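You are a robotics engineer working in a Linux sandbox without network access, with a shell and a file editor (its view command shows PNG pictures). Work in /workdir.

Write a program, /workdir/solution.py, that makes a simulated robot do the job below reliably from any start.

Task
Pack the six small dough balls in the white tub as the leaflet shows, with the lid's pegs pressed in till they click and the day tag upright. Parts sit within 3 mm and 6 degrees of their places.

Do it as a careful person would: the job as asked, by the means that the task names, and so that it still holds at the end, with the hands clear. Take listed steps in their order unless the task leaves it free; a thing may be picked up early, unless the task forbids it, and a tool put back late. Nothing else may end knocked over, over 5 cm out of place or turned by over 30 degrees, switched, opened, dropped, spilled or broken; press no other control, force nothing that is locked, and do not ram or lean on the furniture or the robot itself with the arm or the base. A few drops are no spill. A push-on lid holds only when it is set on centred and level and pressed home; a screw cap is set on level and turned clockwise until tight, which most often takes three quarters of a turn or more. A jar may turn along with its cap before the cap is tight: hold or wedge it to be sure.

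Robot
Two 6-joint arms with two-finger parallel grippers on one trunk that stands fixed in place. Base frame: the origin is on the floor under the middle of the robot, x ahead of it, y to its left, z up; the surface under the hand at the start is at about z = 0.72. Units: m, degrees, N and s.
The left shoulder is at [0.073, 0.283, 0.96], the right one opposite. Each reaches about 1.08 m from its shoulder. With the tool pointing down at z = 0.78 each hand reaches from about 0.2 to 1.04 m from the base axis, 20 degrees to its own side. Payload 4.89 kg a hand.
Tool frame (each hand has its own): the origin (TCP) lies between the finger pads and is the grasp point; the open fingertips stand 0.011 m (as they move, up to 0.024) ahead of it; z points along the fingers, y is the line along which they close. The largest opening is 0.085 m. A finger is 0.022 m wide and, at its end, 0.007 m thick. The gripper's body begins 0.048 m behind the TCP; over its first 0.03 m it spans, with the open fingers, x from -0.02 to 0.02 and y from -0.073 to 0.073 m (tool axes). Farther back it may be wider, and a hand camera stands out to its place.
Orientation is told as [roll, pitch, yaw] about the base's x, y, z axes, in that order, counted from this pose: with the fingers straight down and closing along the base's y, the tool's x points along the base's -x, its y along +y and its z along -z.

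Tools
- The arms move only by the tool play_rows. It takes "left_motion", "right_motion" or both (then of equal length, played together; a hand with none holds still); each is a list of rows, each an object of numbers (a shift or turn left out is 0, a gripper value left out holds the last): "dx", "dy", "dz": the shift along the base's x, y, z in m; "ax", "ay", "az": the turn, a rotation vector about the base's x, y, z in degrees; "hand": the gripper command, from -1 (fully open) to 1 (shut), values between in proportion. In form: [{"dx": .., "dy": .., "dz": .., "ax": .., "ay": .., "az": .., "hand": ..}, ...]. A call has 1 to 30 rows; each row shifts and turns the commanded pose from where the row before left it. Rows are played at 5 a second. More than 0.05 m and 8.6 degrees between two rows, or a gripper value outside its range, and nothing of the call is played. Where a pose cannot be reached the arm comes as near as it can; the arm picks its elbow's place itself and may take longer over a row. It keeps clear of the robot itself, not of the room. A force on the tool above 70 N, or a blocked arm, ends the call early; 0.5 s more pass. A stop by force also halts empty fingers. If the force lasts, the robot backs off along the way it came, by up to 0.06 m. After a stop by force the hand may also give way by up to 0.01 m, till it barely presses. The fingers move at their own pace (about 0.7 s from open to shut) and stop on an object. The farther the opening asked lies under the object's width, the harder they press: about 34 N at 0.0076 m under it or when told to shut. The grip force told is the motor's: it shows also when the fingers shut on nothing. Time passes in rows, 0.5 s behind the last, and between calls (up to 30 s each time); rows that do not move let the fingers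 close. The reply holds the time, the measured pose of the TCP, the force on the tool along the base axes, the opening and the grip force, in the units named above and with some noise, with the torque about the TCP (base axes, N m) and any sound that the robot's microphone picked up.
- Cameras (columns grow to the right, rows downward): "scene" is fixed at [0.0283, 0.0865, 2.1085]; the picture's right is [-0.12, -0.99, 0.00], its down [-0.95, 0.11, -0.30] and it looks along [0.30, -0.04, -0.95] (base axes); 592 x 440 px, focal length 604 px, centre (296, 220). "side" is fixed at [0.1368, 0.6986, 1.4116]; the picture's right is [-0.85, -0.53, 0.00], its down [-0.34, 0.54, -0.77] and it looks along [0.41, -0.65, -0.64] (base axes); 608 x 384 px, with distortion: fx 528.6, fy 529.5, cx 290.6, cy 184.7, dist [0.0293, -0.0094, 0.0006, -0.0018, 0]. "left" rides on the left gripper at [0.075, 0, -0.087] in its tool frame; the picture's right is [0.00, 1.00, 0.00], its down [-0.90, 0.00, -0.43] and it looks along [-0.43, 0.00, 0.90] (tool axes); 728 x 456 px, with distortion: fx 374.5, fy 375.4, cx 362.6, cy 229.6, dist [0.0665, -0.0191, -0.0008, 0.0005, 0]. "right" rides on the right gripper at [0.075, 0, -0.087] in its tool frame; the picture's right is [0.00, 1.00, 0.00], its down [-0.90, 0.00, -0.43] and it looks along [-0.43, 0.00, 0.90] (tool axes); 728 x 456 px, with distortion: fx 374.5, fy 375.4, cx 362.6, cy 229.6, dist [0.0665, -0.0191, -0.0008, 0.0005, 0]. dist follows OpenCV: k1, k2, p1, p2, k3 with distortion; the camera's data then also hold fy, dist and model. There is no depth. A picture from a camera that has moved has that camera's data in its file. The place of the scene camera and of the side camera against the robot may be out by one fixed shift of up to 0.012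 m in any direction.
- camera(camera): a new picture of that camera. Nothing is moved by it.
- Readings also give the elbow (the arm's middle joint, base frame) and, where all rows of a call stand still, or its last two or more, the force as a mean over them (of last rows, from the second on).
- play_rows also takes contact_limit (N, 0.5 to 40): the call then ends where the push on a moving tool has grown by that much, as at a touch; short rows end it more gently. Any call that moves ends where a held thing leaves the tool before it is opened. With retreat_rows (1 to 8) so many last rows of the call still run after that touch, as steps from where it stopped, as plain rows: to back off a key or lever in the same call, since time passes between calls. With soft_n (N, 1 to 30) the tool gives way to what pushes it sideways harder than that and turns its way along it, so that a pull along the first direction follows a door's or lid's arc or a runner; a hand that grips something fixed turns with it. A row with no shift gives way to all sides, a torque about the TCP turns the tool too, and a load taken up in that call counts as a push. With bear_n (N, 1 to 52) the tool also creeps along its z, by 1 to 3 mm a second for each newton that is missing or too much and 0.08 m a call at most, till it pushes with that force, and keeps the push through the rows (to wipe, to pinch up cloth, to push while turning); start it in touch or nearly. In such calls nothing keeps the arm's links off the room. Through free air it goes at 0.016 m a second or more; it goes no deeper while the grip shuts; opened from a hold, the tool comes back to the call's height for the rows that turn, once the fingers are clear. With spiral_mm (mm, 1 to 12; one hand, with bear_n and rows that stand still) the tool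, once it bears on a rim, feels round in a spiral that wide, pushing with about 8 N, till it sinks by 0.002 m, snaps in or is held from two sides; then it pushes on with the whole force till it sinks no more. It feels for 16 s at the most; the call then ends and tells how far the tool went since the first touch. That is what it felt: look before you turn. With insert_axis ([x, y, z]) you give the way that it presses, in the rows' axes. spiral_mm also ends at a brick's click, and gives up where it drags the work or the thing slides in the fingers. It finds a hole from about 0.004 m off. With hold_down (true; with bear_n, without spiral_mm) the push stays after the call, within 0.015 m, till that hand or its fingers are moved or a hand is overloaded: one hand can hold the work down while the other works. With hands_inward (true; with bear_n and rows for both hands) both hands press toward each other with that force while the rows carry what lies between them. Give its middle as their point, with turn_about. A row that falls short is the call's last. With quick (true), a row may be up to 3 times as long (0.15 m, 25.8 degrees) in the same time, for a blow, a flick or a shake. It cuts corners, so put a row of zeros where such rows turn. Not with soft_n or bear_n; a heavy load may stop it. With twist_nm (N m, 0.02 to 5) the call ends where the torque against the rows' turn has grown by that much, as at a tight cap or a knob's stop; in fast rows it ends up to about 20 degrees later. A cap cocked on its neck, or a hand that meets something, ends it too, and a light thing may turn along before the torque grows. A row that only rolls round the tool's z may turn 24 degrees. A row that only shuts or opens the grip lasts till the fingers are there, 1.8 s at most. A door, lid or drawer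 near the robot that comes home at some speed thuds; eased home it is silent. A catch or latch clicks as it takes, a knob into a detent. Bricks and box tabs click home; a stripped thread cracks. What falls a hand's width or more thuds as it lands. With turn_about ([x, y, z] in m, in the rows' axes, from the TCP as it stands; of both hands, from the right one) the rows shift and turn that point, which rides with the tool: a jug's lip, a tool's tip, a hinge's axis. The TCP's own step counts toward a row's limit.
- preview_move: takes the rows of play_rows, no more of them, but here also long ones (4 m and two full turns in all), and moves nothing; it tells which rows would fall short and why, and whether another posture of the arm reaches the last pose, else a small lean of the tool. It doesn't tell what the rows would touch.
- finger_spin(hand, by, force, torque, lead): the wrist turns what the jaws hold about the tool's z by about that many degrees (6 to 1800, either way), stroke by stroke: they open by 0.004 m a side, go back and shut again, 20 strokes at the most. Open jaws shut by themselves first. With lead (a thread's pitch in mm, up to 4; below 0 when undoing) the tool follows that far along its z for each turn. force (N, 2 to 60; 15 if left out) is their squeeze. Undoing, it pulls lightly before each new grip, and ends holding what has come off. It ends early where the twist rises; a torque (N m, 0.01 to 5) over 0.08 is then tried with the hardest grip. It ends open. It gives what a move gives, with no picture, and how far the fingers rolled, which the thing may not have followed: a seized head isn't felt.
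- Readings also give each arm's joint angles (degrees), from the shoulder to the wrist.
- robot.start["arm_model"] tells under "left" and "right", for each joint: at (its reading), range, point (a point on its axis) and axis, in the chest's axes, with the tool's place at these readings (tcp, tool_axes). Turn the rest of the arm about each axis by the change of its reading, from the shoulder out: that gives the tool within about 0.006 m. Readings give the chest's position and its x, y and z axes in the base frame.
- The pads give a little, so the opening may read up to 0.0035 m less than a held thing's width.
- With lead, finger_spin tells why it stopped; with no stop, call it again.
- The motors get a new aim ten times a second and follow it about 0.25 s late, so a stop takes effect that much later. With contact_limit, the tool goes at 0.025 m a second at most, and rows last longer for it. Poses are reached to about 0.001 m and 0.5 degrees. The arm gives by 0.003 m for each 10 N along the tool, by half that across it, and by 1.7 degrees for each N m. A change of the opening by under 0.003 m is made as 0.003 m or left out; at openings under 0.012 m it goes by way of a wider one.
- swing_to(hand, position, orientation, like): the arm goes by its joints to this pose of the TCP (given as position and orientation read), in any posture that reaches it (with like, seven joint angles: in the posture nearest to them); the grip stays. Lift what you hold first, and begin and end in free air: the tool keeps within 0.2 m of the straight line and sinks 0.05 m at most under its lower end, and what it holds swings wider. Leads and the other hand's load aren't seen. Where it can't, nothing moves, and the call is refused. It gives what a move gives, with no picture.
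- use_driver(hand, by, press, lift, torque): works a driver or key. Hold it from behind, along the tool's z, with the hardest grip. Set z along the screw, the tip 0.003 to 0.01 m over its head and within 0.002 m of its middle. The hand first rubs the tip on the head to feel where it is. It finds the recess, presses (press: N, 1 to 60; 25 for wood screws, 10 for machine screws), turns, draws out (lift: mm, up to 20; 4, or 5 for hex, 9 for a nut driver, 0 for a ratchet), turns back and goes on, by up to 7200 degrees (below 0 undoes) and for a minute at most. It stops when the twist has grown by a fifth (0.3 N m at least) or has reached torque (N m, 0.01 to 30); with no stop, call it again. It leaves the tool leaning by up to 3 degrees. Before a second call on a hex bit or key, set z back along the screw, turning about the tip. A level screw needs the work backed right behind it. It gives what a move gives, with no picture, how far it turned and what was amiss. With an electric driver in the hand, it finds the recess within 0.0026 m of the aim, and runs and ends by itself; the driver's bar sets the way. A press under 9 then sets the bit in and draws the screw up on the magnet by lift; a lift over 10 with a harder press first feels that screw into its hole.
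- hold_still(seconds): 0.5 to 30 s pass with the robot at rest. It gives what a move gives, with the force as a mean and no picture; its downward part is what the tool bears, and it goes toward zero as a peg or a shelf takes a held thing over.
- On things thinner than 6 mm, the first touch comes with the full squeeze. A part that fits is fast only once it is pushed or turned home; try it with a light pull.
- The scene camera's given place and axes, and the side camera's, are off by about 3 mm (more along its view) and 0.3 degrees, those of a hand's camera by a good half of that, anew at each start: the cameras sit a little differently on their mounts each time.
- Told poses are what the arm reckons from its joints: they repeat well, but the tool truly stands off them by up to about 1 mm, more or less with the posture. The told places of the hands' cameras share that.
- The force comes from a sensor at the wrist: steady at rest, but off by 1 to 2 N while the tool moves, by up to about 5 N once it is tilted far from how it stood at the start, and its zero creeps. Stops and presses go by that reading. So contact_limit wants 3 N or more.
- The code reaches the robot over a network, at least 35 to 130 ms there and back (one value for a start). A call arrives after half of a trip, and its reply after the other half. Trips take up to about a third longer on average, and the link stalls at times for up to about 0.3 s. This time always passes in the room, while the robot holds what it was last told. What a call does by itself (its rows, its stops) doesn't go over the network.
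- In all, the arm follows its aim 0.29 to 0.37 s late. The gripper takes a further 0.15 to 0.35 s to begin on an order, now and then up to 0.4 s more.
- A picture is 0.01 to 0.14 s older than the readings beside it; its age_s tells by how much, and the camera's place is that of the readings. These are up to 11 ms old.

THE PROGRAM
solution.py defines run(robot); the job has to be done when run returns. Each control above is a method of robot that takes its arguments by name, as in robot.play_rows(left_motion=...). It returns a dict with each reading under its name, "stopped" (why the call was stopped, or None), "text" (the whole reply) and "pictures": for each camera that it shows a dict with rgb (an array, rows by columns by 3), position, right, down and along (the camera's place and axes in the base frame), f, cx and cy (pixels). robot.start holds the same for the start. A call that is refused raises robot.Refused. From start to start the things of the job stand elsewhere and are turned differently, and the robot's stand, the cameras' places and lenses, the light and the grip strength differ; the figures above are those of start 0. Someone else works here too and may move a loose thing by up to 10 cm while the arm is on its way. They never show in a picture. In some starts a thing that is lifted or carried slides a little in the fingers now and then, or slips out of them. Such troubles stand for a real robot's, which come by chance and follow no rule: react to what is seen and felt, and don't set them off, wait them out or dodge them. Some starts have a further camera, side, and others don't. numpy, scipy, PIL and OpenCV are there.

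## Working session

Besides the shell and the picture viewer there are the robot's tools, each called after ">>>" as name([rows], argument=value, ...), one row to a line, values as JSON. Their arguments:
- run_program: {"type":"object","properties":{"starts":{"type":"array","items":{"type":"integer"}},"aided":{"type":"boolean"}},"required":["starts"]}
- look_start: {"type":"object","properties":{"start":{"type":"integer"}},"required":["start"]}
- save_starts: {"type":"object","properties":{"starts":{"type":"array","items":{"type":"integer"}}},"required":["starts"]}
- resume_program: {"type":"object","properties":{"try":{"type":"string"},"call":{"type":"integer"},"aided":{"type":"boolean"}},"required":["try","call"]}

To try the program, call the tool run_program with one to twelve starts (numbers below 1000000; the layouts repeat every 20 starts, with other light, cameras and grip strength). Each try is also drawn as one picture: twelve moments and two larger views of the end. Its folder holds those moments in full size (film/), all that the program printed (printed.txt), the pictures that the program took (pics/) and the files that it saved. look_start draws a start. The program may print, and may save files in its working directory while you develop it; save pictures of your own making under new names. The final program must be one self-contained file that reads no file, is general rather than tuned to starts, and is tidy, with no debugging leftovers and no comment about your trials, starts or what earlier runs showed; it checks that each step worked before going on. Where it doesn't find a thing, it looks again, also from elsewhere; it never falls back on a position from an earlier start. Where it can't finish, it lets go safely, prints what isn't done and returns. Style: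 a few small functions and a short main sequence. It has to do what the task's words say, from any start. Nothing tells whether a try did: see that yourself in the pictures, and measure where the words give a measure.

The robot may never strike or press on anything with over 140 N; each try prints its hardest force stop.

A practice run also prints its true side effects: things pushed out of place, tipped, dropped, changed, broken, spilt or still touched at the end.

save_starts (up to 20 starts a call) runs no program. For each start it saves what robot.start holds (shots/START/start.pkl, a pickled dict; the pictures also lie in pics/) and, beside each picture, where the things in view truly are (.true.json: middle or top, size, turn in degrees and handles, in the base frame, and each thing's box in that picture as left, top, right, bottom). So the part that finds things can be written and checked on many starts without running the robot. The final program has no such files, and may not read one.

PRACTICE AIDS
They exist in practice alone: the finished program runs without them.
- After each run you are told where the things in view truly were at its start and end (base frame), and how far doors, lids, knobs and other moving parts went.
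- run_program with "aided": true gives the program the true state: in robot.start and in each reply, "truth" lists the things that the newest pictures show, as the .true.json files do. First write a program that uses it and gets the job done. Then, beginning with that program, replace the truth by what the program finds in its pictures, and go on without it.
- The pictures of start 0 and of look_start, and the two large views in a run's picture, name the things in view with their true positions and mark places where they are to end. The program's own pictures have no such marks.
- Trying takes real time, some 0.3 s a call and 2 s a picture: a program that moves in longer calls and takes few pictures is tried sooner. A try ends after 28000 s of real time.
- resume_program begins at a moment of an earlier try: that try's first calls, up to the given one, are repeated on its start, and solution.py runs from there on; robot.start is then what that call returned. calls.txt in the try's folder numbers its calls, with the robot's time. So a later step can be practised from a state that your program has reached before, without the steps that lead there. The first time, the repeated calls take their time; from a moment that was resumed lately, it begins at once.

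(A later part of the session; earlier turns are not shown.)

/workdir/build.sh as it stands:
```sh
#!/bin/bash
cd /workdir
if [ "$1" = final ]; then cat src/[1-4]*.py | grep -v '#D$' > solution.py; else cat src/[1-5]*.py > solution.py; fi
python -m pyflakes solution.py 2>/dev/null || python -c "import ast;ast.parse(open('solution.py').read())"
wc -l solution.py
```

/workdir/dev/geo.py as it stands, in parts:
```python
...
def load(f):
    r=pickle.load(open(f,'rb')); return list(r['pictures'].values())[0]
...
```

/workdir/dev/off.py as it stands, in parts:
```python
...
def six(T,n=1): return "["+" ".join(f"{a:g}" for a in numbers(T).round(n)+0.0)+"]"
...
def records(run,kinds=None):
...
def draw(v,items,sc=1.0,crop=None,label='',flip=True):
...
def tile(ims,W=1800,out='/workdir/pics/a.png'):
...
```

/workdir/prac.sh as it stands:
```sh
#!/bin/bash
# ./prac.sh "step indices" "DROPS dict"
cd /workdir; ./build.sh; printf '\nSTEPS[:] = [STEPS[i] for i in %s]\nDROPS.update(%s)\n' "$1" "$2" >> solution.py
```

```bash
cd /workdir && sed -n 330,790p src/4_job.py
```

```text
def inspect(job, part, T):
    """The part's pose from two close pictures, if it is about at T."""
    shape = as_seen(part, T)
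    if not (views := close_views(job, shape, T)):
        return None
    if apart(T, job.tub) < 150 and part is not TUB_LID:
        track_tub(job, views)
    job.prepare(views, shape, T)
    rec("inspect", views, shape, T)  #D
    shifted = fit(views, shape, T, (X, Y, Z), 16)
    free = settle(views, shape, shifted, 6)
    level = fit(views, shape, raised(shifted, T[2, 3] - shifted[2, 3]), reach=6)
    value, best = score(views, shape, level), level
    if tilt_of(T) > 1 or value < max(score(views, shape, free) - 0.12, 0.5):
        value, best = [*fallen_ones(views, part.shape, middle(shape, T)[:2], 30, [free, level]), (0, T)][0]
    log("  inspect", shape.name, six(best), "level" if best is level else "FREE", round(value, 2), truth(shape, best))  #D
    return best if value > 0.35 else None


def find(job, part):
    """The pose of a part of this kind that isn't yet known to be in its place."""
    spots = places_to_look(job, as_seen(part), part.rest)
    while True:
        if known := [number for number, (p, _) in enumerate(job.loose) if p is part]:
            guess = job.loose.pop(known[0])[1]
            if (T := inspect(job, part, guess)) is not None:
                return T
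        elif (spot := next(spots, None)) is not None:
            survey(job, part, spot)
        else:
            raise Failed(f"no {part.shape.name} is to be seen")


# ---------------------------------------------------------------- planning a grip

def clearance(heights, hand, opening, width=None):
    """How far the gripper stays above what is on the table, at an opening and as it closes to a width."""
    openings = (opening, width + 2) if width else (opening,)
    points = np.vstack([gripper_points(round(gap)) for gap in openings])
    return above(heights, put(hand @ pose(z=fingertip(opening) - fingertip(width or opening)), points)).min()


def hands_clash(a, a_opening, b, b_opening):
    gaps, _ = KDTree(gripper_points(round(a_opening))).query(
        put(inv(a) @ b, gripper_points(round(b_opening))), distance_upper_bound=3)
    return gaps.min() < 3


def handovers(job, part, held, grip, giver):
    """Ways to pass a part to the other hand, the easiest first: the part's pose, the giver's, and the new grip."""
    taker, ways, heights = job.arms[giver is job.arms[0]], [], job.heights()
    for new, twin in itertools.product([new for new in part.grips if tilt_of(new.hand) < 1], twins(part.shape, 30)):
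        a, b = inv(held @ twin), new.hand
        if hands_clash(a, grip.loose, b, new.wide + 4):
            continue
        side = (a[:3, 2] - b[:3, 2]) * giver.sign
        between = pose()
        between[:3, :3] = Rotation.align_vectors([(0, 1, 0), (0, 0, 1)], [side, a[:3, 2] + b[:3, 2] + 0.01],
                                                 [np.inf, 1])[0].as_matrix()
        for yaw, spin in itertools.product((0, -30, 30), range(0, 360, 45)):
            T = pose(max(job.tub[0, 3] - 60, 470), 0, TABLE + 160, yaw, spin) @ between @ pose(*-bounds(part.shape)[0])
            strain = giver.strain(T @ a) + taker.strain(T @ b) + new.risk + abs(yaw) / 2
            if strain < 300 and min(clearance(heights, T @ hand, 85) for hand in (a, b)) > 15:
                ways.append((strain, T, T @ a, new))
    return [way[1:] for way in sorted(ways, key=lambda way: way[0])]


def seat_for(job, part, place, grip, heights):
    """The strain at the part's place, and that place, turned so that it suits the working arm and this grip."""
    def strain(seat):
        hand = job.tub @ seat @ grip.hand
        return job.arm.strain(hand) + 500 * (part is not DOUGH_BALL and clearance(heights, hand, grip.loose) < 0)

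    return min(((strain(place @ twin), place @ twin) for twin in twins(part.shape)), key=lambda s: s[0])


def ways_to_take(job, part, T, heights):
    """The grips that there is room for, each with the pose in which it counts the part to be, and its risk."""
    if part is DOUGH_BALL:  # it need not be taken level
        ways = [(part.grips[0], pose(*middle(BALL, T), yaw, lean) @ pose(0, 0, -17, -45), 3 * lean)
                for yaw in range(0, 360, 15) for lean in (0, 7, 15)]
    else:
        if not part.shape.period:
            T = T @ pose(yaw=np.degrees(np.arctan2(-T[2, 0], T[2, 1]))) if tilt_of(T) > 10 else pose(*T[:3, 3])
        ways = [(grip, T @ twin, 0) for grip in part.grips + part.pickups for twin in twins(part.shape, 15)]
    return ((grip, P, risk + grip.risk) for grip, P, risk in ways
            if tilt_of(P @ grip.hand) < 50 and clearance(heights, P @ grip.hand, grip.wide, grip.width) > -0.8)


def is_final(part, grip):
    """Whether the part can be put in its place with this grip."""
    return any(grip is final for final in part.grips)


def with_margin(heights):
    return cv2.dilate(heights, np.ones((9, 9), np.uint8))


def plan(job, part, T, place):
    """Choose an arm and a grip, if any will do: the grip, the part's pose as it counts it, and the hand's later yaw."""
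    heights = job.heights(part.shape, T)
    roomy, ways = with_margin(heights), list(ways_to_take(job, part, T, heights))
    for arm in job.arms_for(T) if ways else ():
        job.use(arm)
        options = []
        for grip, P, risk in ways:
            hand = P @ grip.hand
            strain, seat = seat_for(job, part, place, grip, heights) if is_final(part, grip) else (100, None)
            strain += arm.strain(hand) + risk + job.doubt(hand) + 30 * (clearance(roomy, hand, grip.wide, grip.width) < -0.8)
            if strain < 500:
                options.append((strain, grip, P, seat))
        log("  options", arm.side, len(options), *[f"{o[0]:.0f}{six(o[1].hand, 0)}" for o in sorted(options, key=lambda o: o[0])[:2]])  #D
        for _, grip, P, seat in sorted(options, key=lambda option: option[0])[:40]:
            then = [job.tub @ seat @ grip.hand] if is_final(part, grip) else [
                hand for _, hand, _ in handovers(job, part, inv(grip.hand), grip, arm)[:1]]
            if then and arm.reaches([P @ grip.hand @ pose(z=50), P @ grip.hand, *then]):
                return grip, P, yaw_of(then[0])
    return None


def plan_drag(job, part, T):
    """The shortest level shift after which there is room for a grip, and the hand pose on the part that makes it."""
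    heights, points = job.heights(part.shape, T), put(T, scatter(part.shape, 200))
    roomy, size = with_margin(heights), bounds(part.shape)[1]
    along = T[:3, size.argmax()] * (1, 1, 0)
    heading = np.degrees(np.arctan2(along[1], along[0]))
    hands = [pose(*middle(part.shape, T) + share * size.max() * along, 0, lean) @ pose(0, 0, fingertip(0), heading + turn)
             for lean in (0, 30) for share in (0, 0.15, -0.15, 0.3, -0.3) for turn in (90, -90, 0, 180)]
    for arm in job.arms_for(T):
        job.use(arm)
        usable = [hand for hand in hands if clearance(heights, hand, 0) > 0 and arm.strain(hand) < 60 and arm.reaches([hand])]
        for distance, turn in itertools.product((15, 30, 45, 60, 80, 110), range(0, 360, 30)) if usable else ():
            path = np.linspace(0, distance * pose(yaw=heading + turn)[:3, 0], distance // 3)
            blocked, shift = above(heights, points + path[:, None]) < -3, pose(*path[-1])
            if (blocked.any(0) & ~blocked[0]).sum() > 4 or not any(
                    arm.strain(P @ grip.hand) < 60 for grip, P, _ in ways_to_take(job, part, shift @ T, roomy)):
                continue
            for hand in sorted(usable, key=job.doubt):
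                if all(clearance(heights, pose(*by) @ hand, 0) > 0 for by in path) and arm.reaches([hand, shift @ hand]):
                    return shift, hand
    return None


# ---------------------------------------------------------------- handling

def clear_of_all(job, hand):
    """The working hand's pose, raised or lowered so that its load passes over the tub."""
    shape, place = job.cover
    lowest = put(hand @ job.arm.load.held, np.vstack(job.arm.load.part.shape.solids))[:, 2].min()
    return raised(hand, put(job.tub @ place, np.vstack(shape.solids))[:, 2].max() + 20 - lowest)


def release(arm):
    """Let the load go, and draw the hand back."""
    opening, arm.load = arm.load.grip.loose, None
    arm.grip(opening)
    arm.go(arm.pose @ pose(z=45), step=10)


def lift(job, tare):
    """Raise the load clear of the tub. If something heavier comes up with it, put it back."""
    arm, start = job.arm, job.arm.pose
    arm.go(raised(start, 20), step=8)
    log("    weight", round(arm.weight() - tare, 1), arm.load.part.shape.name)  #D
    if arm.weight() - tare > arm.load.part.weight + 2.2:
        job.avoid(raised(start, 3), arm.load.grip.wide)
        arm.move(raised(start, -5), step=3, contact_limit=10)
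        release(arm)
        raise Failed("it is stuck")
    arm.go(clear_of_all(job, arm.pose), step=15)


def pick(job, part, T, grip):
    """Take the part up, after a last look from just above it."""
    arm, shape = job.arm, as_seen(part, T)
    job.missed.append(T @ grip.hand)
    arm.travel(T @ grip.hand @ pose(z=50))
    arm.grip(85)
    view = arm.look()
    job.prepare([view], shape, T)
    rec("last", [view], shape, T, grip.hand)  #D
    seen = fit([view], shape, T, (Y, YAW) if bounds(shape)[1][0] > 100 else (X, Y), 9, grip.hand)
    log("  last look", six(inv(T @ grip.hand) @ seen @ grip.hand), round(score([view], shape, seen), 2), round(filled(view, shape, seen), 2), truth(shape, seen))  #D
    if filled(view, shape, seen) < 0.5:
        raise Failed("it is not where it was")
    hand = seen @ grip.hand
    arm.grip(grip.wide)
    tare = arm.weight()
    end = hand @ pose(z=-0.7 - grip.deeper)
    arm.feel([hand @ pose(z=22), end], min(part.touch, 5))
    if arm.distance_to(end) > grip.deeper + 3.5:
        job.avoid(arm.pose, grip.wide)
        raise Failed("something is in the fingers' way")
    arm.close_on(grip.tight)
    log("  gripped", arm.opening, round(arm.gap, 1), arm.reading("grip_force"), arm.reading("force")); grasped(arm)  #D
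    offset = numbers(inv(hand) @ arm.pose)
    arm.load = Load(part, grip, inv(grip.hand @ pose(offset[X], 0, offset[Z])), seen)
    arm.check_hold()
    job.missed.pop()
    practice_drop(job)  #D
    lift(job, tare)


def measure_load(job, side_view, doubt):
    """Measure the load's pose in the working hand afresh, and take it if it is off by more than the doubt."""
    arm, (part, _, held, _) = job.arm, job.arm.load
    views = [arm.look(at_load=True), side_view]
    hand, shape, pads = views[0].hand, part.shape, inv(held) @ pose(z=-15)
    job.prepare(views[:1], shape)
    side = put(inv(hand), side_view.T[:3, 3])[1]
    side_view.hide([solid for solid in gripper(arm.gap) if solid[:, 1].mean() * side > 0], hand, margin=3)
    rec("slide", views, shape, hand, held)  #D
    guesses = [moved(hand @ held, (Z, PITCH), by, pads) for by in itertools.product((0, -10), (0, -12, 12))]
    value, seen = ranked(views[1:], shape, [fit(views[1:], shape, T, (X, Z, PITCH), 12, pads) for T in guesses])[0]
    seen = fit(views, shape, seen, (X, Z, PITCH), 2.5, pads)
    log("  in hand", round(difference(shape, seen, hand @ held), 1), (inv(hand) @ np.r_[middle(shape, seen) - middle(shape, hand @ held), 0])[:3].round(1), numbers(inv(hand) @ seen @ inv(held))[4].round(1), round(value, 2), inhand(arm, shape, held))  #D
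    if value > 0.4 and difference(shape, seen, hand @ held) > doubt:
        arm.load = arm.load._replace(held=inv(hand) @ seen)


def check_slide(job):
    """Show the load to the other hand's camera, which looks at it level, to see whether it has slid."""
    arm, other = job.arm, job.other
    arm.travel(pose(*job.tub[:2, 3], TABLE + 180, 0, numbers(arm.pose)[PITCH]))
    point = middle(arm.load.part.shape, arm.pose @ arm.load.held)
    beside = pose(*point, -90 * other.sign) @ pose(-150, 0, 54, 0, -65)
    if other.reaches([beside]):
        other.grip(85)
        other.travel(beside)
        view = other.look()
        other.go(other.home)
        measure_load(job, view, 2)


def hand_over(job):
    """Pass the load to the other hand, which takes it so that it can put it in its place."""
    giver, taker = job.arm, job.other
    part, old, held, origin = giver.load
    for T, hand, grip in handovers(job, part, held, old, giver)[:8]:
        if giver.reaches([hand]):
            giver.travel(hand)
            if taker.reaches([T @ grip.hand @ pose(z=70), T @ grip.hand]):
                break
    else:
        raise Failed("the hands can't meet")
    taker.travel(T @ grip.hand @ pose(z=70))
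    taker.grip(85)
    measure_load(job, taker.look(), 0)
    T = giver.pose @ giver.load.held @ inv(hand @ held) @ T
    taker.grip(grip.wide + 4)
    taker.feel([T @ grip.hand @ pose(z=25), T @ grip.hand], 5)
    if taker.distance_to(T @ grip.hand) > 3.5:
        raise Failed("the other hand can't get at it")
    taker.grip(grip.tight)
    if not taker.holds():
        raise Failed("the other hand has missed it")
    taker.load = Load(part, grip, inv(grip.hand), pose(*middle(part.shape, origin)[:2], TABLE, yaw_of(T)))
    release(giver)
    giver.go(giver.pose @ pose(z=20))
    job.use(taker)


def put_in(job, place):
    """Carry the load to its place, lower it in and let go. Tells whether it clicked."""
    arm, (part, grip, _, _) = job.arm, job.arm.load
    _, seat = seat_for(job, part, place, grip, job.heights())
    for attempt in range(3):
        arm.go(clear_of_all(job, job.tub @ seat @ part.way[0] @ inv(arm.load.held)))
        if attempt or part is not TUB_LID and score([arm.look()], job.cover[0], job.tub @ job.cover[1]) < 0.3:
            check_tub(job, yaw_of(arm.pose))
        home, *way = [job.tub @ seat @ T @ inv(arm.load.held) for T in (pose(), *part.way)]
        arm.go(clear_of_all(job, way[0]))
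        tare = arm.weight()
        arm.feel(way, part.touch)
        clicked = (arm.pose - home)[2, 3] > 2 and arm.press(part.push)
        log("    depth", (arm.pose - home)[:3, 3].round(1), clicked)  #D
        if clicked or -3.3 < (arm.pose - home)[2, 3] < part.caught:
            release(arm)
            return clicked
        lift(job, tare)
        check_slide(job)
    raise Failed("it doesn't go in")


def coax(job, T, place):
    """Nudge a ball to the middle of its cell, with a light pinch along each diagonal."""
    arm = job.arm
    check_tub(job, 0)
    hands = [job.tub @ place @ pose(yaw=yaw) for yaw in (45, 135)]
    for off, hand in sorted(((abs(put(inv(H), middle(BALL, T))[1]), H) for H in hands), key=lambda c: -c[0]):
        height, pinch = (np.interp(off, (0, 3, 6, 12), by) for by in ((36, 42, 46, 50), (46, 44, 41, 36)))
        arm.grip(53)
        arm.go(raised(hand, 80))
        arm.feel([raised(hand, 70), raised(hand, height)], 3)
        arm.grip(pinch)
        log("    coax", round(off, 1), arm.reading("grip_force"), arm.reading("force"))  #D
        arm.grip(53)
        arm.go(raised(hand, 80), step=10)


def tamp(job, part, T):
    """Push a part that stands in its hole home with the shut fingers."""
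    arm, top = job.arm, pose(*T[:3, 3]) @ pose(z=bounds(part.shape)[1][2] + fingertip(0))
    arm.grip(0)
    arm.travel(raised(top, 40))
    arm.feel([raised(top, 10), raised(top, -5)], part.touch)
    arm.play([{}] * 12, bear_n=part.push[-1])
    log("  tamped", (arm.pose - top)[:3, 3].round(1))  #D
    arm.go(raised(top, 40))


def drag(job, shift, hand):
    """Press the shut fingers on a fallen part and draw it along."""
    arm = job.arm
    job.missed.append(hand)
    arm.grip(0)
    arm.travel(raised(hand, 60))
    arm.feel([raised(hand, 25), raised(hand, -2)], 4)
    arm.move(shift @ arm.pose, step=5, bear_n=5)
    log("  dragged", six(shift), six(arm.pose), arm.reading("force"))  #D
    arm.go(raised(arm.pose, 60), step=15)
    return shift


def let_go(job):
    """Set down what a hand still holds where it was taken from, and draw the hands back."""
    for arm in sorted(job.arms, key=lambda arm: bool(arm.load)):
        if arm.load and arm.holds():
            job.use(arm)
            down = arm.load.origin @ inv(arm.load.held)
            arm.move(*route(arm.pose, raised(down, 30)))
            for aside in (0, 1.2, -1.2, 2.4, -2.4, 0):  # a holder's slot has to be felt for
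                arm.move(raised(down, 22) @ pose(y=aside), step=8)
                arm.move(down @ pose(y=aside), step=1.8, contact_limit=4)
                if arm.distance_to(down) < 5:
                    break
            job.loose.append((arm.load.part, arm.load.origin))
        arm.load = None
        if apart(arm.pose, arm.home) > 10:
            arm.grip(min(max(arm.opening, arm.gap + 8), 85))
            arm.move(arm.pose @ pose(z=50), step=15)


def sits(part, T, place):
    """Whether a part's pose is that of its place. All but the balls are held sideways once they are down."""
    shift = middle(part.shape, T - place) @ place[:3, :3]
    off = norm(shift * ((1, 1, 0.4) if part is DOUGH_BALL else (0.3, 0.7, 1.1)))
    turn = min(norm(turn_of(inv(place @ twin) @ T)) for twin in twins(part.shape))
    log("  SITS?", (put(inv(place), middle(part.shape, T)) - bounds(part.shape)[0]).round(1), round(turn if part.shape.period else tilt_of(T), 1)) if off < 20 else None  #D
    return off < 2.6 and (turn if part.shape.period else abs(wrap(tilt_of(T), 180))) < 6


def carry(job, part, place, grip, T, yaw):
    """Take the part and put it in a place, which is measured by the arm that does so. Tells whether it clicked."""
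    if is_final(part, grip) and not hides_tub(part, T):
        check_tub(job, yaw)
    pick(job, part, T, grip)
    if not is_final(part, grip):
        hand_over(job)
        check_tub(job, 0)
    return put_in(job, place)


def hides_tub(part, T):
    return part is TUB_LID and middle(LID, T)[2] > TABLE + 20


def bring(job, part, T, place):
    """Move a part from its pose T to a place, or else to where it is easier to take. Returns its pose as then seen."""
    off = middle(part.shape, T - job.tub @ place)
    in_cell = part is DOUGH_BALL and norm(off[:2]) < 35 and off[2] < 17
    if in_cell:
        coax(job, T, place)
        return inspect(job, part, job.tub @ place)
    if choice := plan(job, part, T, place):
        if carry(job, part, place, *choice):
            return job.tub @ place
        if part.push:  # that may have shifted the tub
            check_tub(job, 0)
        T = inspect(job, part, job.tub @ place)
        if part is LOCKING_PEG and T is not None and apart(T, job.tub @ place) < 3 and tilt_of(T) < 15:
            tamp(job, part, T)
            T = inspect(job, part, job.tub @ place)
        return T
    if (tilt_of(T) > 20 or part is DOUGH_BALL) and (choice := plan_drag(job, part, T)):
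        return inspect(job, part, drag(job, *choice) @ T)
    log("NOROOM", six(T, 0))  #D
    job.loose.append((part, T))
    return find(job, part)


def look_again(job, part):
    """After a mishap: empty the hands, and see afresh where the tub (unless the lid hides it) and the part are."""
    spot = job.arm.pose[:2, 3]
    job.ball_fell |= part is DOUGH_BALL
    let_go(job)
    if part is TUB_LID:
        track_tub(job, look_over(job, job.tub[:2, 3]), search=True)
    else:
        find_tub(job, job.tub[:2, 3])
    survey(job, part, spot)
    return find(job, part)


def do_step(job):
    """Bring the next part to its place, and see that it sits there."""
    part = job.todo[0][0]
    T = first = find(job, part)
    for _ in range(ROUNDS):
        free = [number for number, (p, _) in enumerate(job.todo) if p is part]
        number = min(free, key=lambda n: min(norm(middle(part.shape, job.tub @ job.todo[n][1] - T)[:2]), 35))
        place = job.todo[number][1]
        if sits(part, T, job.tub @ place):
            job.seated.append(job.todo.pop(number))
            job.missed.clear()
            if part is TUB_LID:
                job.cover = as_seen(part), place
            return
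        try:
            if (T := bring(job, part, T, inv(job.tub) @ first if hides_tub(part, T) else place)) is None:
                raise Failed("it is not where it should be")
        except Failed as trouble:
            print(f"{part.shape.name}: {trouble}; looking again")
            log("FAILED", trouble, six(job.arm.pose, 0), job.arm.reply["clock"], since(job.arm))  #D
            T = look_again(job, part)
    raise Failed(f"the {part.shape.name} doesn't get to its place")


def recheck_balls(job):
    """A ball that fell may have pushed others aside: have them all seen to once more."""
    balls = [step for step in job.seated if step[0] is DOUGH_BALL]
    job.seated = [step for step in job.seated if step[0] is not DOUGH_BALL]
    job.todo[:0] = balls
    job.loose[:0] = [(part, job.tub @ place) for part, place in balls]
    for _ in balls:
        do_step(job)


def run(robot):
    job = Job(robot)
    try:
        find_tub(job)
        for arm in (job.other, job.arm):
            calibrate_camera(job, arm)
        while job.todo:
            if job.ball_fell and job.todo[0][0] is TUB_LID:
                recheck_balls(job)
            log("STEP", job.todo[0][0].shape.name, job.arm.reply["clock"]); keep(job)  #D
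            do_step(job)
        print("The tub is packed.")
    except (Failed, robot.Refused) as trouble:
        print(f"Stopped: {trouble}. Not in place:", ", ".join(part.shape.name for part, _ in job.todo))
        let_go(job)
    for arm in job.arms:
        arm.park()
```

```bash
cd /workdir && cat src/5_debug.py; cat dev/r5.py; cat dev/r6.py; cat dev/off.py
```

```text
import pickle, warnings, zlib, copy
warnings.simplefilter("ignore")
np.set_printoptions(suppress=True, precision=2, linewidth=200, legacy="1.25")
TRUTH = []
def log(*a):
    with open("log.txt", "a") as f: print(*a, file=f)
def six(T, n=1):
    v = numbers(T).round(n)
    return "[" + " ".join(f"{a:g}" for a in v + 0.0) + "]"
COUNT = [0]
def note(view, reply, arm):
    TRUTH[:] = reply.get("truth", [])
    COUNT[0] += 1
    view.meta = dict(n=COUNT[0], side=arm.side, gains=arm.gains, truth=list(TRUTH), gap=arm.gap)
def slim(a):
    if isinstance(a, View):
        d = {k: v for k, v in a.__dict__.items() if k not in ("rgb", "hsv", "images", "blind", "heights", "own")}
        d["own"] = zlib.compress(a.own.tobytes())
        d["blind"] = zlib.compress(a.blind.tobytes())
        d["heights"] = None if a.heights is None else zlib.compress(a.heights.tobytes(), 1)
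        return ("view", d)
    if isinstance(a, Shape): return ("shape", a.name, a.sunk)
    if isinstance(a, list): return [slim(b) for b in a]
    return a
def rec(kind, *args):
    with open("rec.pkl", "ab") as f: pickle.dump((kind, slim(list(args))), f)
def nearest(shape, T):
    c = middle(shape, T); key = {"tub": "dough tub"}.get(shape.name, shape.name)
    ts = [t for t in TRUTH if key in t["name"]]
    return (min(ts, key=lambda t: norm(np.array(t["centre"]) * 1000 - c)), c) if ts else (None, c)
def truth(shape, T):
    t, c = nearest(shape, T)
    return "" if t is None else f"| true-seen {(np.array(t['centre']) * 1000 - c).round(1)} tilt {t['tilt']}"
def inhand(arm, shape, held):
    t, c = nearest(shape, arm.pose @ held)
    return "" if t is None else f"| true in hand {((np.array(t['centre']) * 1000 - c) @ arm.pose[:3, :3]).round(1)} tilt {t['tilt']}"

class Primed:
    """A robot whose start holds readings and both hand pictures, also after a resume."""
    def __init__(self, robot):
        self.robot, self.start = robot, dict(robot.start)
        if not {"left", "right"} <= set(self.start.get("pictures") or ()):
            self.start = dict(robot.hold_still(seconds=0.5))
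            self.start["pictures"] = {s: robot.camera(camera=s)["pictures"][s] for s in ("left", "right")}
            COUNT[0] += 2
    def __getattr__(self, name): return getattr(self.robot, name)

def grasped(arm): arm.trip = [arm.reply["clock"], 0.0, arm.pose]
def travelled(arm):
    if getattr(arm, "trip", None):
        arm.trip[1] += arm.distance_to(arm.trip[2]); arm.trip[2] = arm.pose
def since(arm):
    return f"| since grasp {arm.reply['clock'] - arm.trip[0]:.1f} s {arm.trip[1]:.0f} mm" if getattr(arm, "trip", None) and arm.load else ""
PARTS = [LONG_DIVIDER, SHORT_DIVIDER, DOUGH_BALL, TUB_LID, LOCKING_PEG, DAY_TAG]
STOP = [-1]
def keep(job):
    if len(job.todo) <= STOP[0]: raise Failed("practice ends here")
    index = lambda items: [([p is part for p in PARTS].index(True), T) for part, T in items]
    state = dict(clock=job.arm.reply["clock"], tub=job.tub, cover=(job.cover[0].name, job.cover[1]), todo=index(job.todo), seated=index(job.seated),
                 loose=index(job.loose), fixtures=job.fixtures, cams=[(a.fix, a.gains) for a in job.arms], arm=job.arm.side, opening=[a.opening for a in job.arms])
    with open("states.pkl", "ab") as f: pickle.dump(state, f)
def restore(job, state):
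    job.tub, job.cover, job.fixtures = state["tub"], ({"tub": TUB, "lid": as_seen(TUB_LID)}[state["cover"][0]], state["cover"][1]), state["fixtures"]
    job.todo, job.seated, job.loose = ([(PARTS[i], T) for i, T in state[k]] for k in ("todo", "seated", "loose"))
    for a, (a.fix, a.gains), a.opening in zip(job.arms, state["cams"], state["opening"]): pass
    job.arm = job.arms[state["arm"] == "left"]
DROPS, DROPPED, DICE = {}, {}, []
def practice_drop(job):
    arm, name = job.arm, job.arm.load.part.shape.name
    if not DICE: DICE.append(np.random.default_rng(int(abs(job.tub[0, 3] * 1000)) + DROPS.get("seed", 0)))
    chance, most = DROPS.get(name, (0, 0))
    key = (name, len(job.todo))
    if DROPPED.get(key, 0) >= most or DICE[0].random() > chance: return
    DROPPED[key] = DROPPED.get(key, 0) + 1
    arm.drop_at = arm.reply["clock"] + DICE[0].uniform(*DROPS.get("when", (0.8, 8.5)))
_play = Arm.play
def play(self, rows, **options):
    at = getattr(self, "drop_at", None)
    if not self.load: self.drop_at = None
    elif at is not None and not options and (k := max(int((at - self.reply["clock"] - 0.3) * 5), 0)) < len(rows):
        rows, self.drop_at, self.opening = [dict(r) for r in rows[:k + 4]], None, min(self.gap + 8, 85)
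        rows[k]["hand"] = float(1 - self.opening / 42.65)
        if len(rows[k]) == 1: rows[k]["dz"] = 0.0003
        _play(self, rows[:27] + [{}] * 3)
        log("PRACTICE DROP", self.load.part.shape.name, since(self))
        return False
    return _play(self, rows, **options)
Arm.play = play
exec(open('/workdir/dev/off.py').read())
import sys
out=[]
for run in sys.argv[2:]:
    for n,(k,a) in enumerate(records(run,['upright','tub'])):
        views,shape=a[:2]
        if k=='tub':
            T=fit(views,shape,a[2],reach=9); e=err(views,shape,T); out.append((run,n,k,shape.name,len(views),score(views,shape,T),None if e is None else norm(e),T,0)); continue
        rest,missing,spot=a[2:5]
        kept=[]
        for v,T in upright_ones(views,shape,rest,missing+2):
            if norm(T[:2,3]-spot)<230 and all(apart(T,P)>25 for P in kept):
                kept.append(T); e=err(views,shape,T); out.append((run,n,k,shape.name,len(views),v,999 if e is None else norm(e),T,norm(T[:2,3]-spot)))
pickle.dump(out,open(sys.argv[1],'wb'))
import pickle,numpy as np,sys
np.set_printoptions(precision=2,suppress=True,linewidth=200)
for name in ('tub','lid','long divider','short divider','dough ball','peg','day tag'):
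  for k in ('tub','upright'):
    for f in sys.argv[1:]:
        o=[r for r in pickle.load(open(f'/tmp/{f}.pkl','rb')) if r[3]==name and r[2]==k and r[6] is not None]
        if not o: continue
        lim=13 if name=='tub' else 5
        t=np.array([r[5] for r in o if r[6]<lim]); w=np.sort([r[5] for r in o if r[6]>=lim])
        print(name,k,f,'true',len(t),'>.5:',(t>.5).sum(),np.percentile(t,[0,5,25,50]),'false',len(w),w[-5:])
import glob,json,pickle,sys,os,zlib,warnings
warnings.simplefilter("ignore")
SRC=os.environ.get("SRC","/workdir/src")
for f in sorted(glob.glob(SRC+'/[1-4]_*.py')): exec("\n".join(l for l in open(f).read().split("\n") if not l.endswith("#D")))
np.set_printoptions(suppress=True,precision=2,linewidth=200,legacy="1.25")
SH={s.name:s for s in (TUB,LONG,SHORT,BALL,LID,PEG,TAG)}
def six(T,n=1): return "["+" ".join(f"{a:g}" for a in numbers(T).round(n)+0.0)+"]"
def pic(f):
    p=json.load(open(f[:-4]+'.json')); p['rgb']=cv2.imread(f)[:,:,::-1]; return p
def records(run,kinds=None):
    files=[f for f in sorted(glob.glob(f'/workdir/runs/{run}/pics/*_*.png'),key=lambda f:int(os.path.basename(f).split('_')[0])) if ('left' in f or 'right' in f) and not os.path.basename(f).startswith('000')]
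    def fat(a):
        if isinstance(a,list): return [fat(b) for b in a]
        if isinstance(a,tuple) and len(a) and isinstance(a[0],str) and a[0]=='view':
            d=a[1]; f=files[d['meta']['n']-1]
            v=View(pic(f),np.eye(4),d['meta']['gains']); assert abs(v.told-d['told']).max()<.2,(f,)
            v.__dict__.update({k:x for k,x in d.items() if k not in('blind','heights','own')}); v.file=f
            v.blind=np.frombuffer(zlib.decompress(d['blind']),np.uint8).reshape(v.rgb.shape[:2]).copy()
            v.own=np.frombuffer(zlib.decompress(d['own']),np.uint8).reshape(v.rgb.shape[:2]).copy() if 'own' in d else v.blind
            v.heights=None if d['heights'] is None else np.frombuffer(zlib.decompress(d['heights']),np.float32).reshape(1300,1800)
            return v
        if isinstance(a,tuple) and len(a) and isinstance(a[0],str) and a[0]=='shape': return SH[a[1]] if a[2]==SH[a[1]].sunk else SH[a[1]]._replace(sunk=a[2])
        return a
    with open(f'/workdir/runs/{run}/rec.pkl','rb') as fh:
        while True:
            try: kind,args=pickle.load(fh)
            except EOFError: return
            if kinds is None or kind in kinds: yield kind,fat(args)
def true_of(views,shape,T):
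    c=middle(shape,T); key={"tub":"dough tub"}.get(shape.name,shape.name)
    ts=[t for v in views for t in v.meta['truth'] if key in t['name']]
    return min(ts,key=lambda t:norm(np.array(t['centre'])*1000-c)) if ts else None
def err(views,shape,T):
    t=true_of(views,shape,T)
    return None if t is None else np.array(t['centre'])*1000-middle(shape,T)
def draw(v,items,sc=1.0,crop=None,label='',flip=True):
    im=cv2.resize(v.rgb[:,:,::-1],None,fx=sc,fy=sc,interpolation=cv2.INTER_CUBIC)
    cs,_=cv2.findContours(cv2.resize(v.blind,None,fx=sc,fy=sc),cv2.RETR_LIST,cv2.CHAIN_APPROX_SIMPLE); cv2.drawContours(im,cs,-1,(255,0,255),1)
    allp=[]
    for k,(sh,T) in enumerate(items):
        P,n,shown=outline(v,sh,T); uv=(v.project(put(T,P[shown]))+.5)*sc; allp.append(uv)
        for u in uv: cv2.circle(im,tuple(u.astype(int)),1,[(0,0,255),(0,255,0),(0,255,255),(255,255,0)][k%4],-1)
    if crop:
        c=np.vstack(allp); c=(c.min(0)+c.max(0))/2 if len(c) else np.array(im.shape[1::-1])/2
        x,y=np.clip(c-np.array(crop)/2,0,np.maximum(np.array(im.shape[1::-1])-crop,0)).astype(int); im=im[y:y+crop[1],x:x+crop[0]]
    if flip and v.rgb.shape[1]==728: im=im[::-1,::-1]
    im=np.ascontiguousarray(im); cv2.putText(im,label,(4,14),0,.5,(0,0,0),3); cv2.putText(im,label,(4,14),0,.5,(0,255,255),1); return im
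def tile(ims,W=1800,out='/workdir/pics/a.png'):
    rows=[[]]
    for i in ims:
        if sum(j.shape[1] for j in rows[-1])+i.shape[1]>W: rows.append([])
        rows[-1].append(i)
    o=[]
    for r in rows:
        h=max(i.shape[0] for i in r); R=np.hstack([np.pad(i,((0,h-i.shape[0]),(0,0),(0,0))) for i in r]); o.append(np.pad(R,((0,3),(0,W-R.shape[1]),(0,0))))
    cv2.imwrite(out,np.vstack(o))
def small_cases():
    for run,name,ds,T,t in pickle.load(open('/workdir/dev/small.pkl','rb')):
        views=[]
        for d in ds:
            v=View.__new__(View); v.__dict__.update(d); h=np.full((1300,1800),TABLE,np.float32); h[100:1000]=v.heights; v.heights=h; views.append(v)
        yield run,SH[name],views,T,t
```

```bash
cd /workdir && cat > dev/r7.py <<'E'
exec(open('/workdir/dev/off.py').read())
o=[r for r in pickle.load(open('/tmp/new.pkl','rb')) if r[2]=='upright' and r[6] is not None and r[6]>=5 and r[5]>0.44]
ims=[]
for r in o:
    print(r[:7],six(r[7]))
    recs=list(records(r[0],['upright','tub'])); k,a=recs[r[1]]
    views,shape=a[:2]
    print([ (t['name'],np.round(np.array(t['centre'])*1000),t['tilt']) for t in views[0].meta['truth'] if 'divider' in t['name']])
    for v in views: ims.append(draw(v,[(shape,r[7])],1.0,(590,400),f'{r[0]} {r[3]} {r[5]:.2f}'))
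tile(ims[:12])
E
python dev/r7.py
```

```text
bash: 11154 Killed                     python dev/r7.py
```

```bash
cd /workdir && sed -i "s/recs=list(records(r\[0\],\['upright','tub'\])); k,a=recs\[r\[1\]\]/k,a=next(itertools.islice(records(r[0],['upright','tub']),r[1],None))/" dev/r7.py && python dev/r7.py
```

```text
('033_start12', 32, 'upright', 'peg', 3, 0.48971205492311654, 15.15008833391231) [374 -105.1 725 0 0 0]
[('long divider', array([487.,  -6., 741.]), 0), ('short divider', array([484., -42., 741.]), 0), ('short divider', array([489.,  30., 741.]), 0), ('divider rack', array([320.,  -9., 729.]), 0)]
('033_start17', 12, 'upright', 'short divider', 3, 0.46501290055973343, 50.260842606756775) [379 6.9 726 -81.4 0 0]
[('long divider', array([373.,  41., 743.]), 0), ('short divider', array([338.,  36., 743.]), 0), ('short divider', array([302.,  30., 743.]), 0), ('divider rack', array([338.,  36., 729.]), 0)]
('032_start1', 53, 'upright', 'short divider', 3, 0.8270331072557858, 7.032751049470154) [459.6 -102.6 726 -87.3 0 0]
[('long divider', array([677., -78., 741.]), 0), ('short divider', array([ 673., -114.,  741.]), 0), ('short divider', array([ 459., -103.,  750.]), 6), ('divider rack', array([ 482., -102.,  729.]), 0)]
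```

```bash
cd /workdir && cp -r src dev/src_v8 && ./prac.sh "range(13)" '{"dough ball":(0.2,1),"peg":(0.5,1),"seed":5}' && tail -3 solution.py
```

```text
1524 solution.py

STEPS[:] = [STEPS[i] for i in range(13)]
DROPS.update({"dough ball":(0.2,1),"peg":(0.5,1),"seed":5})
```

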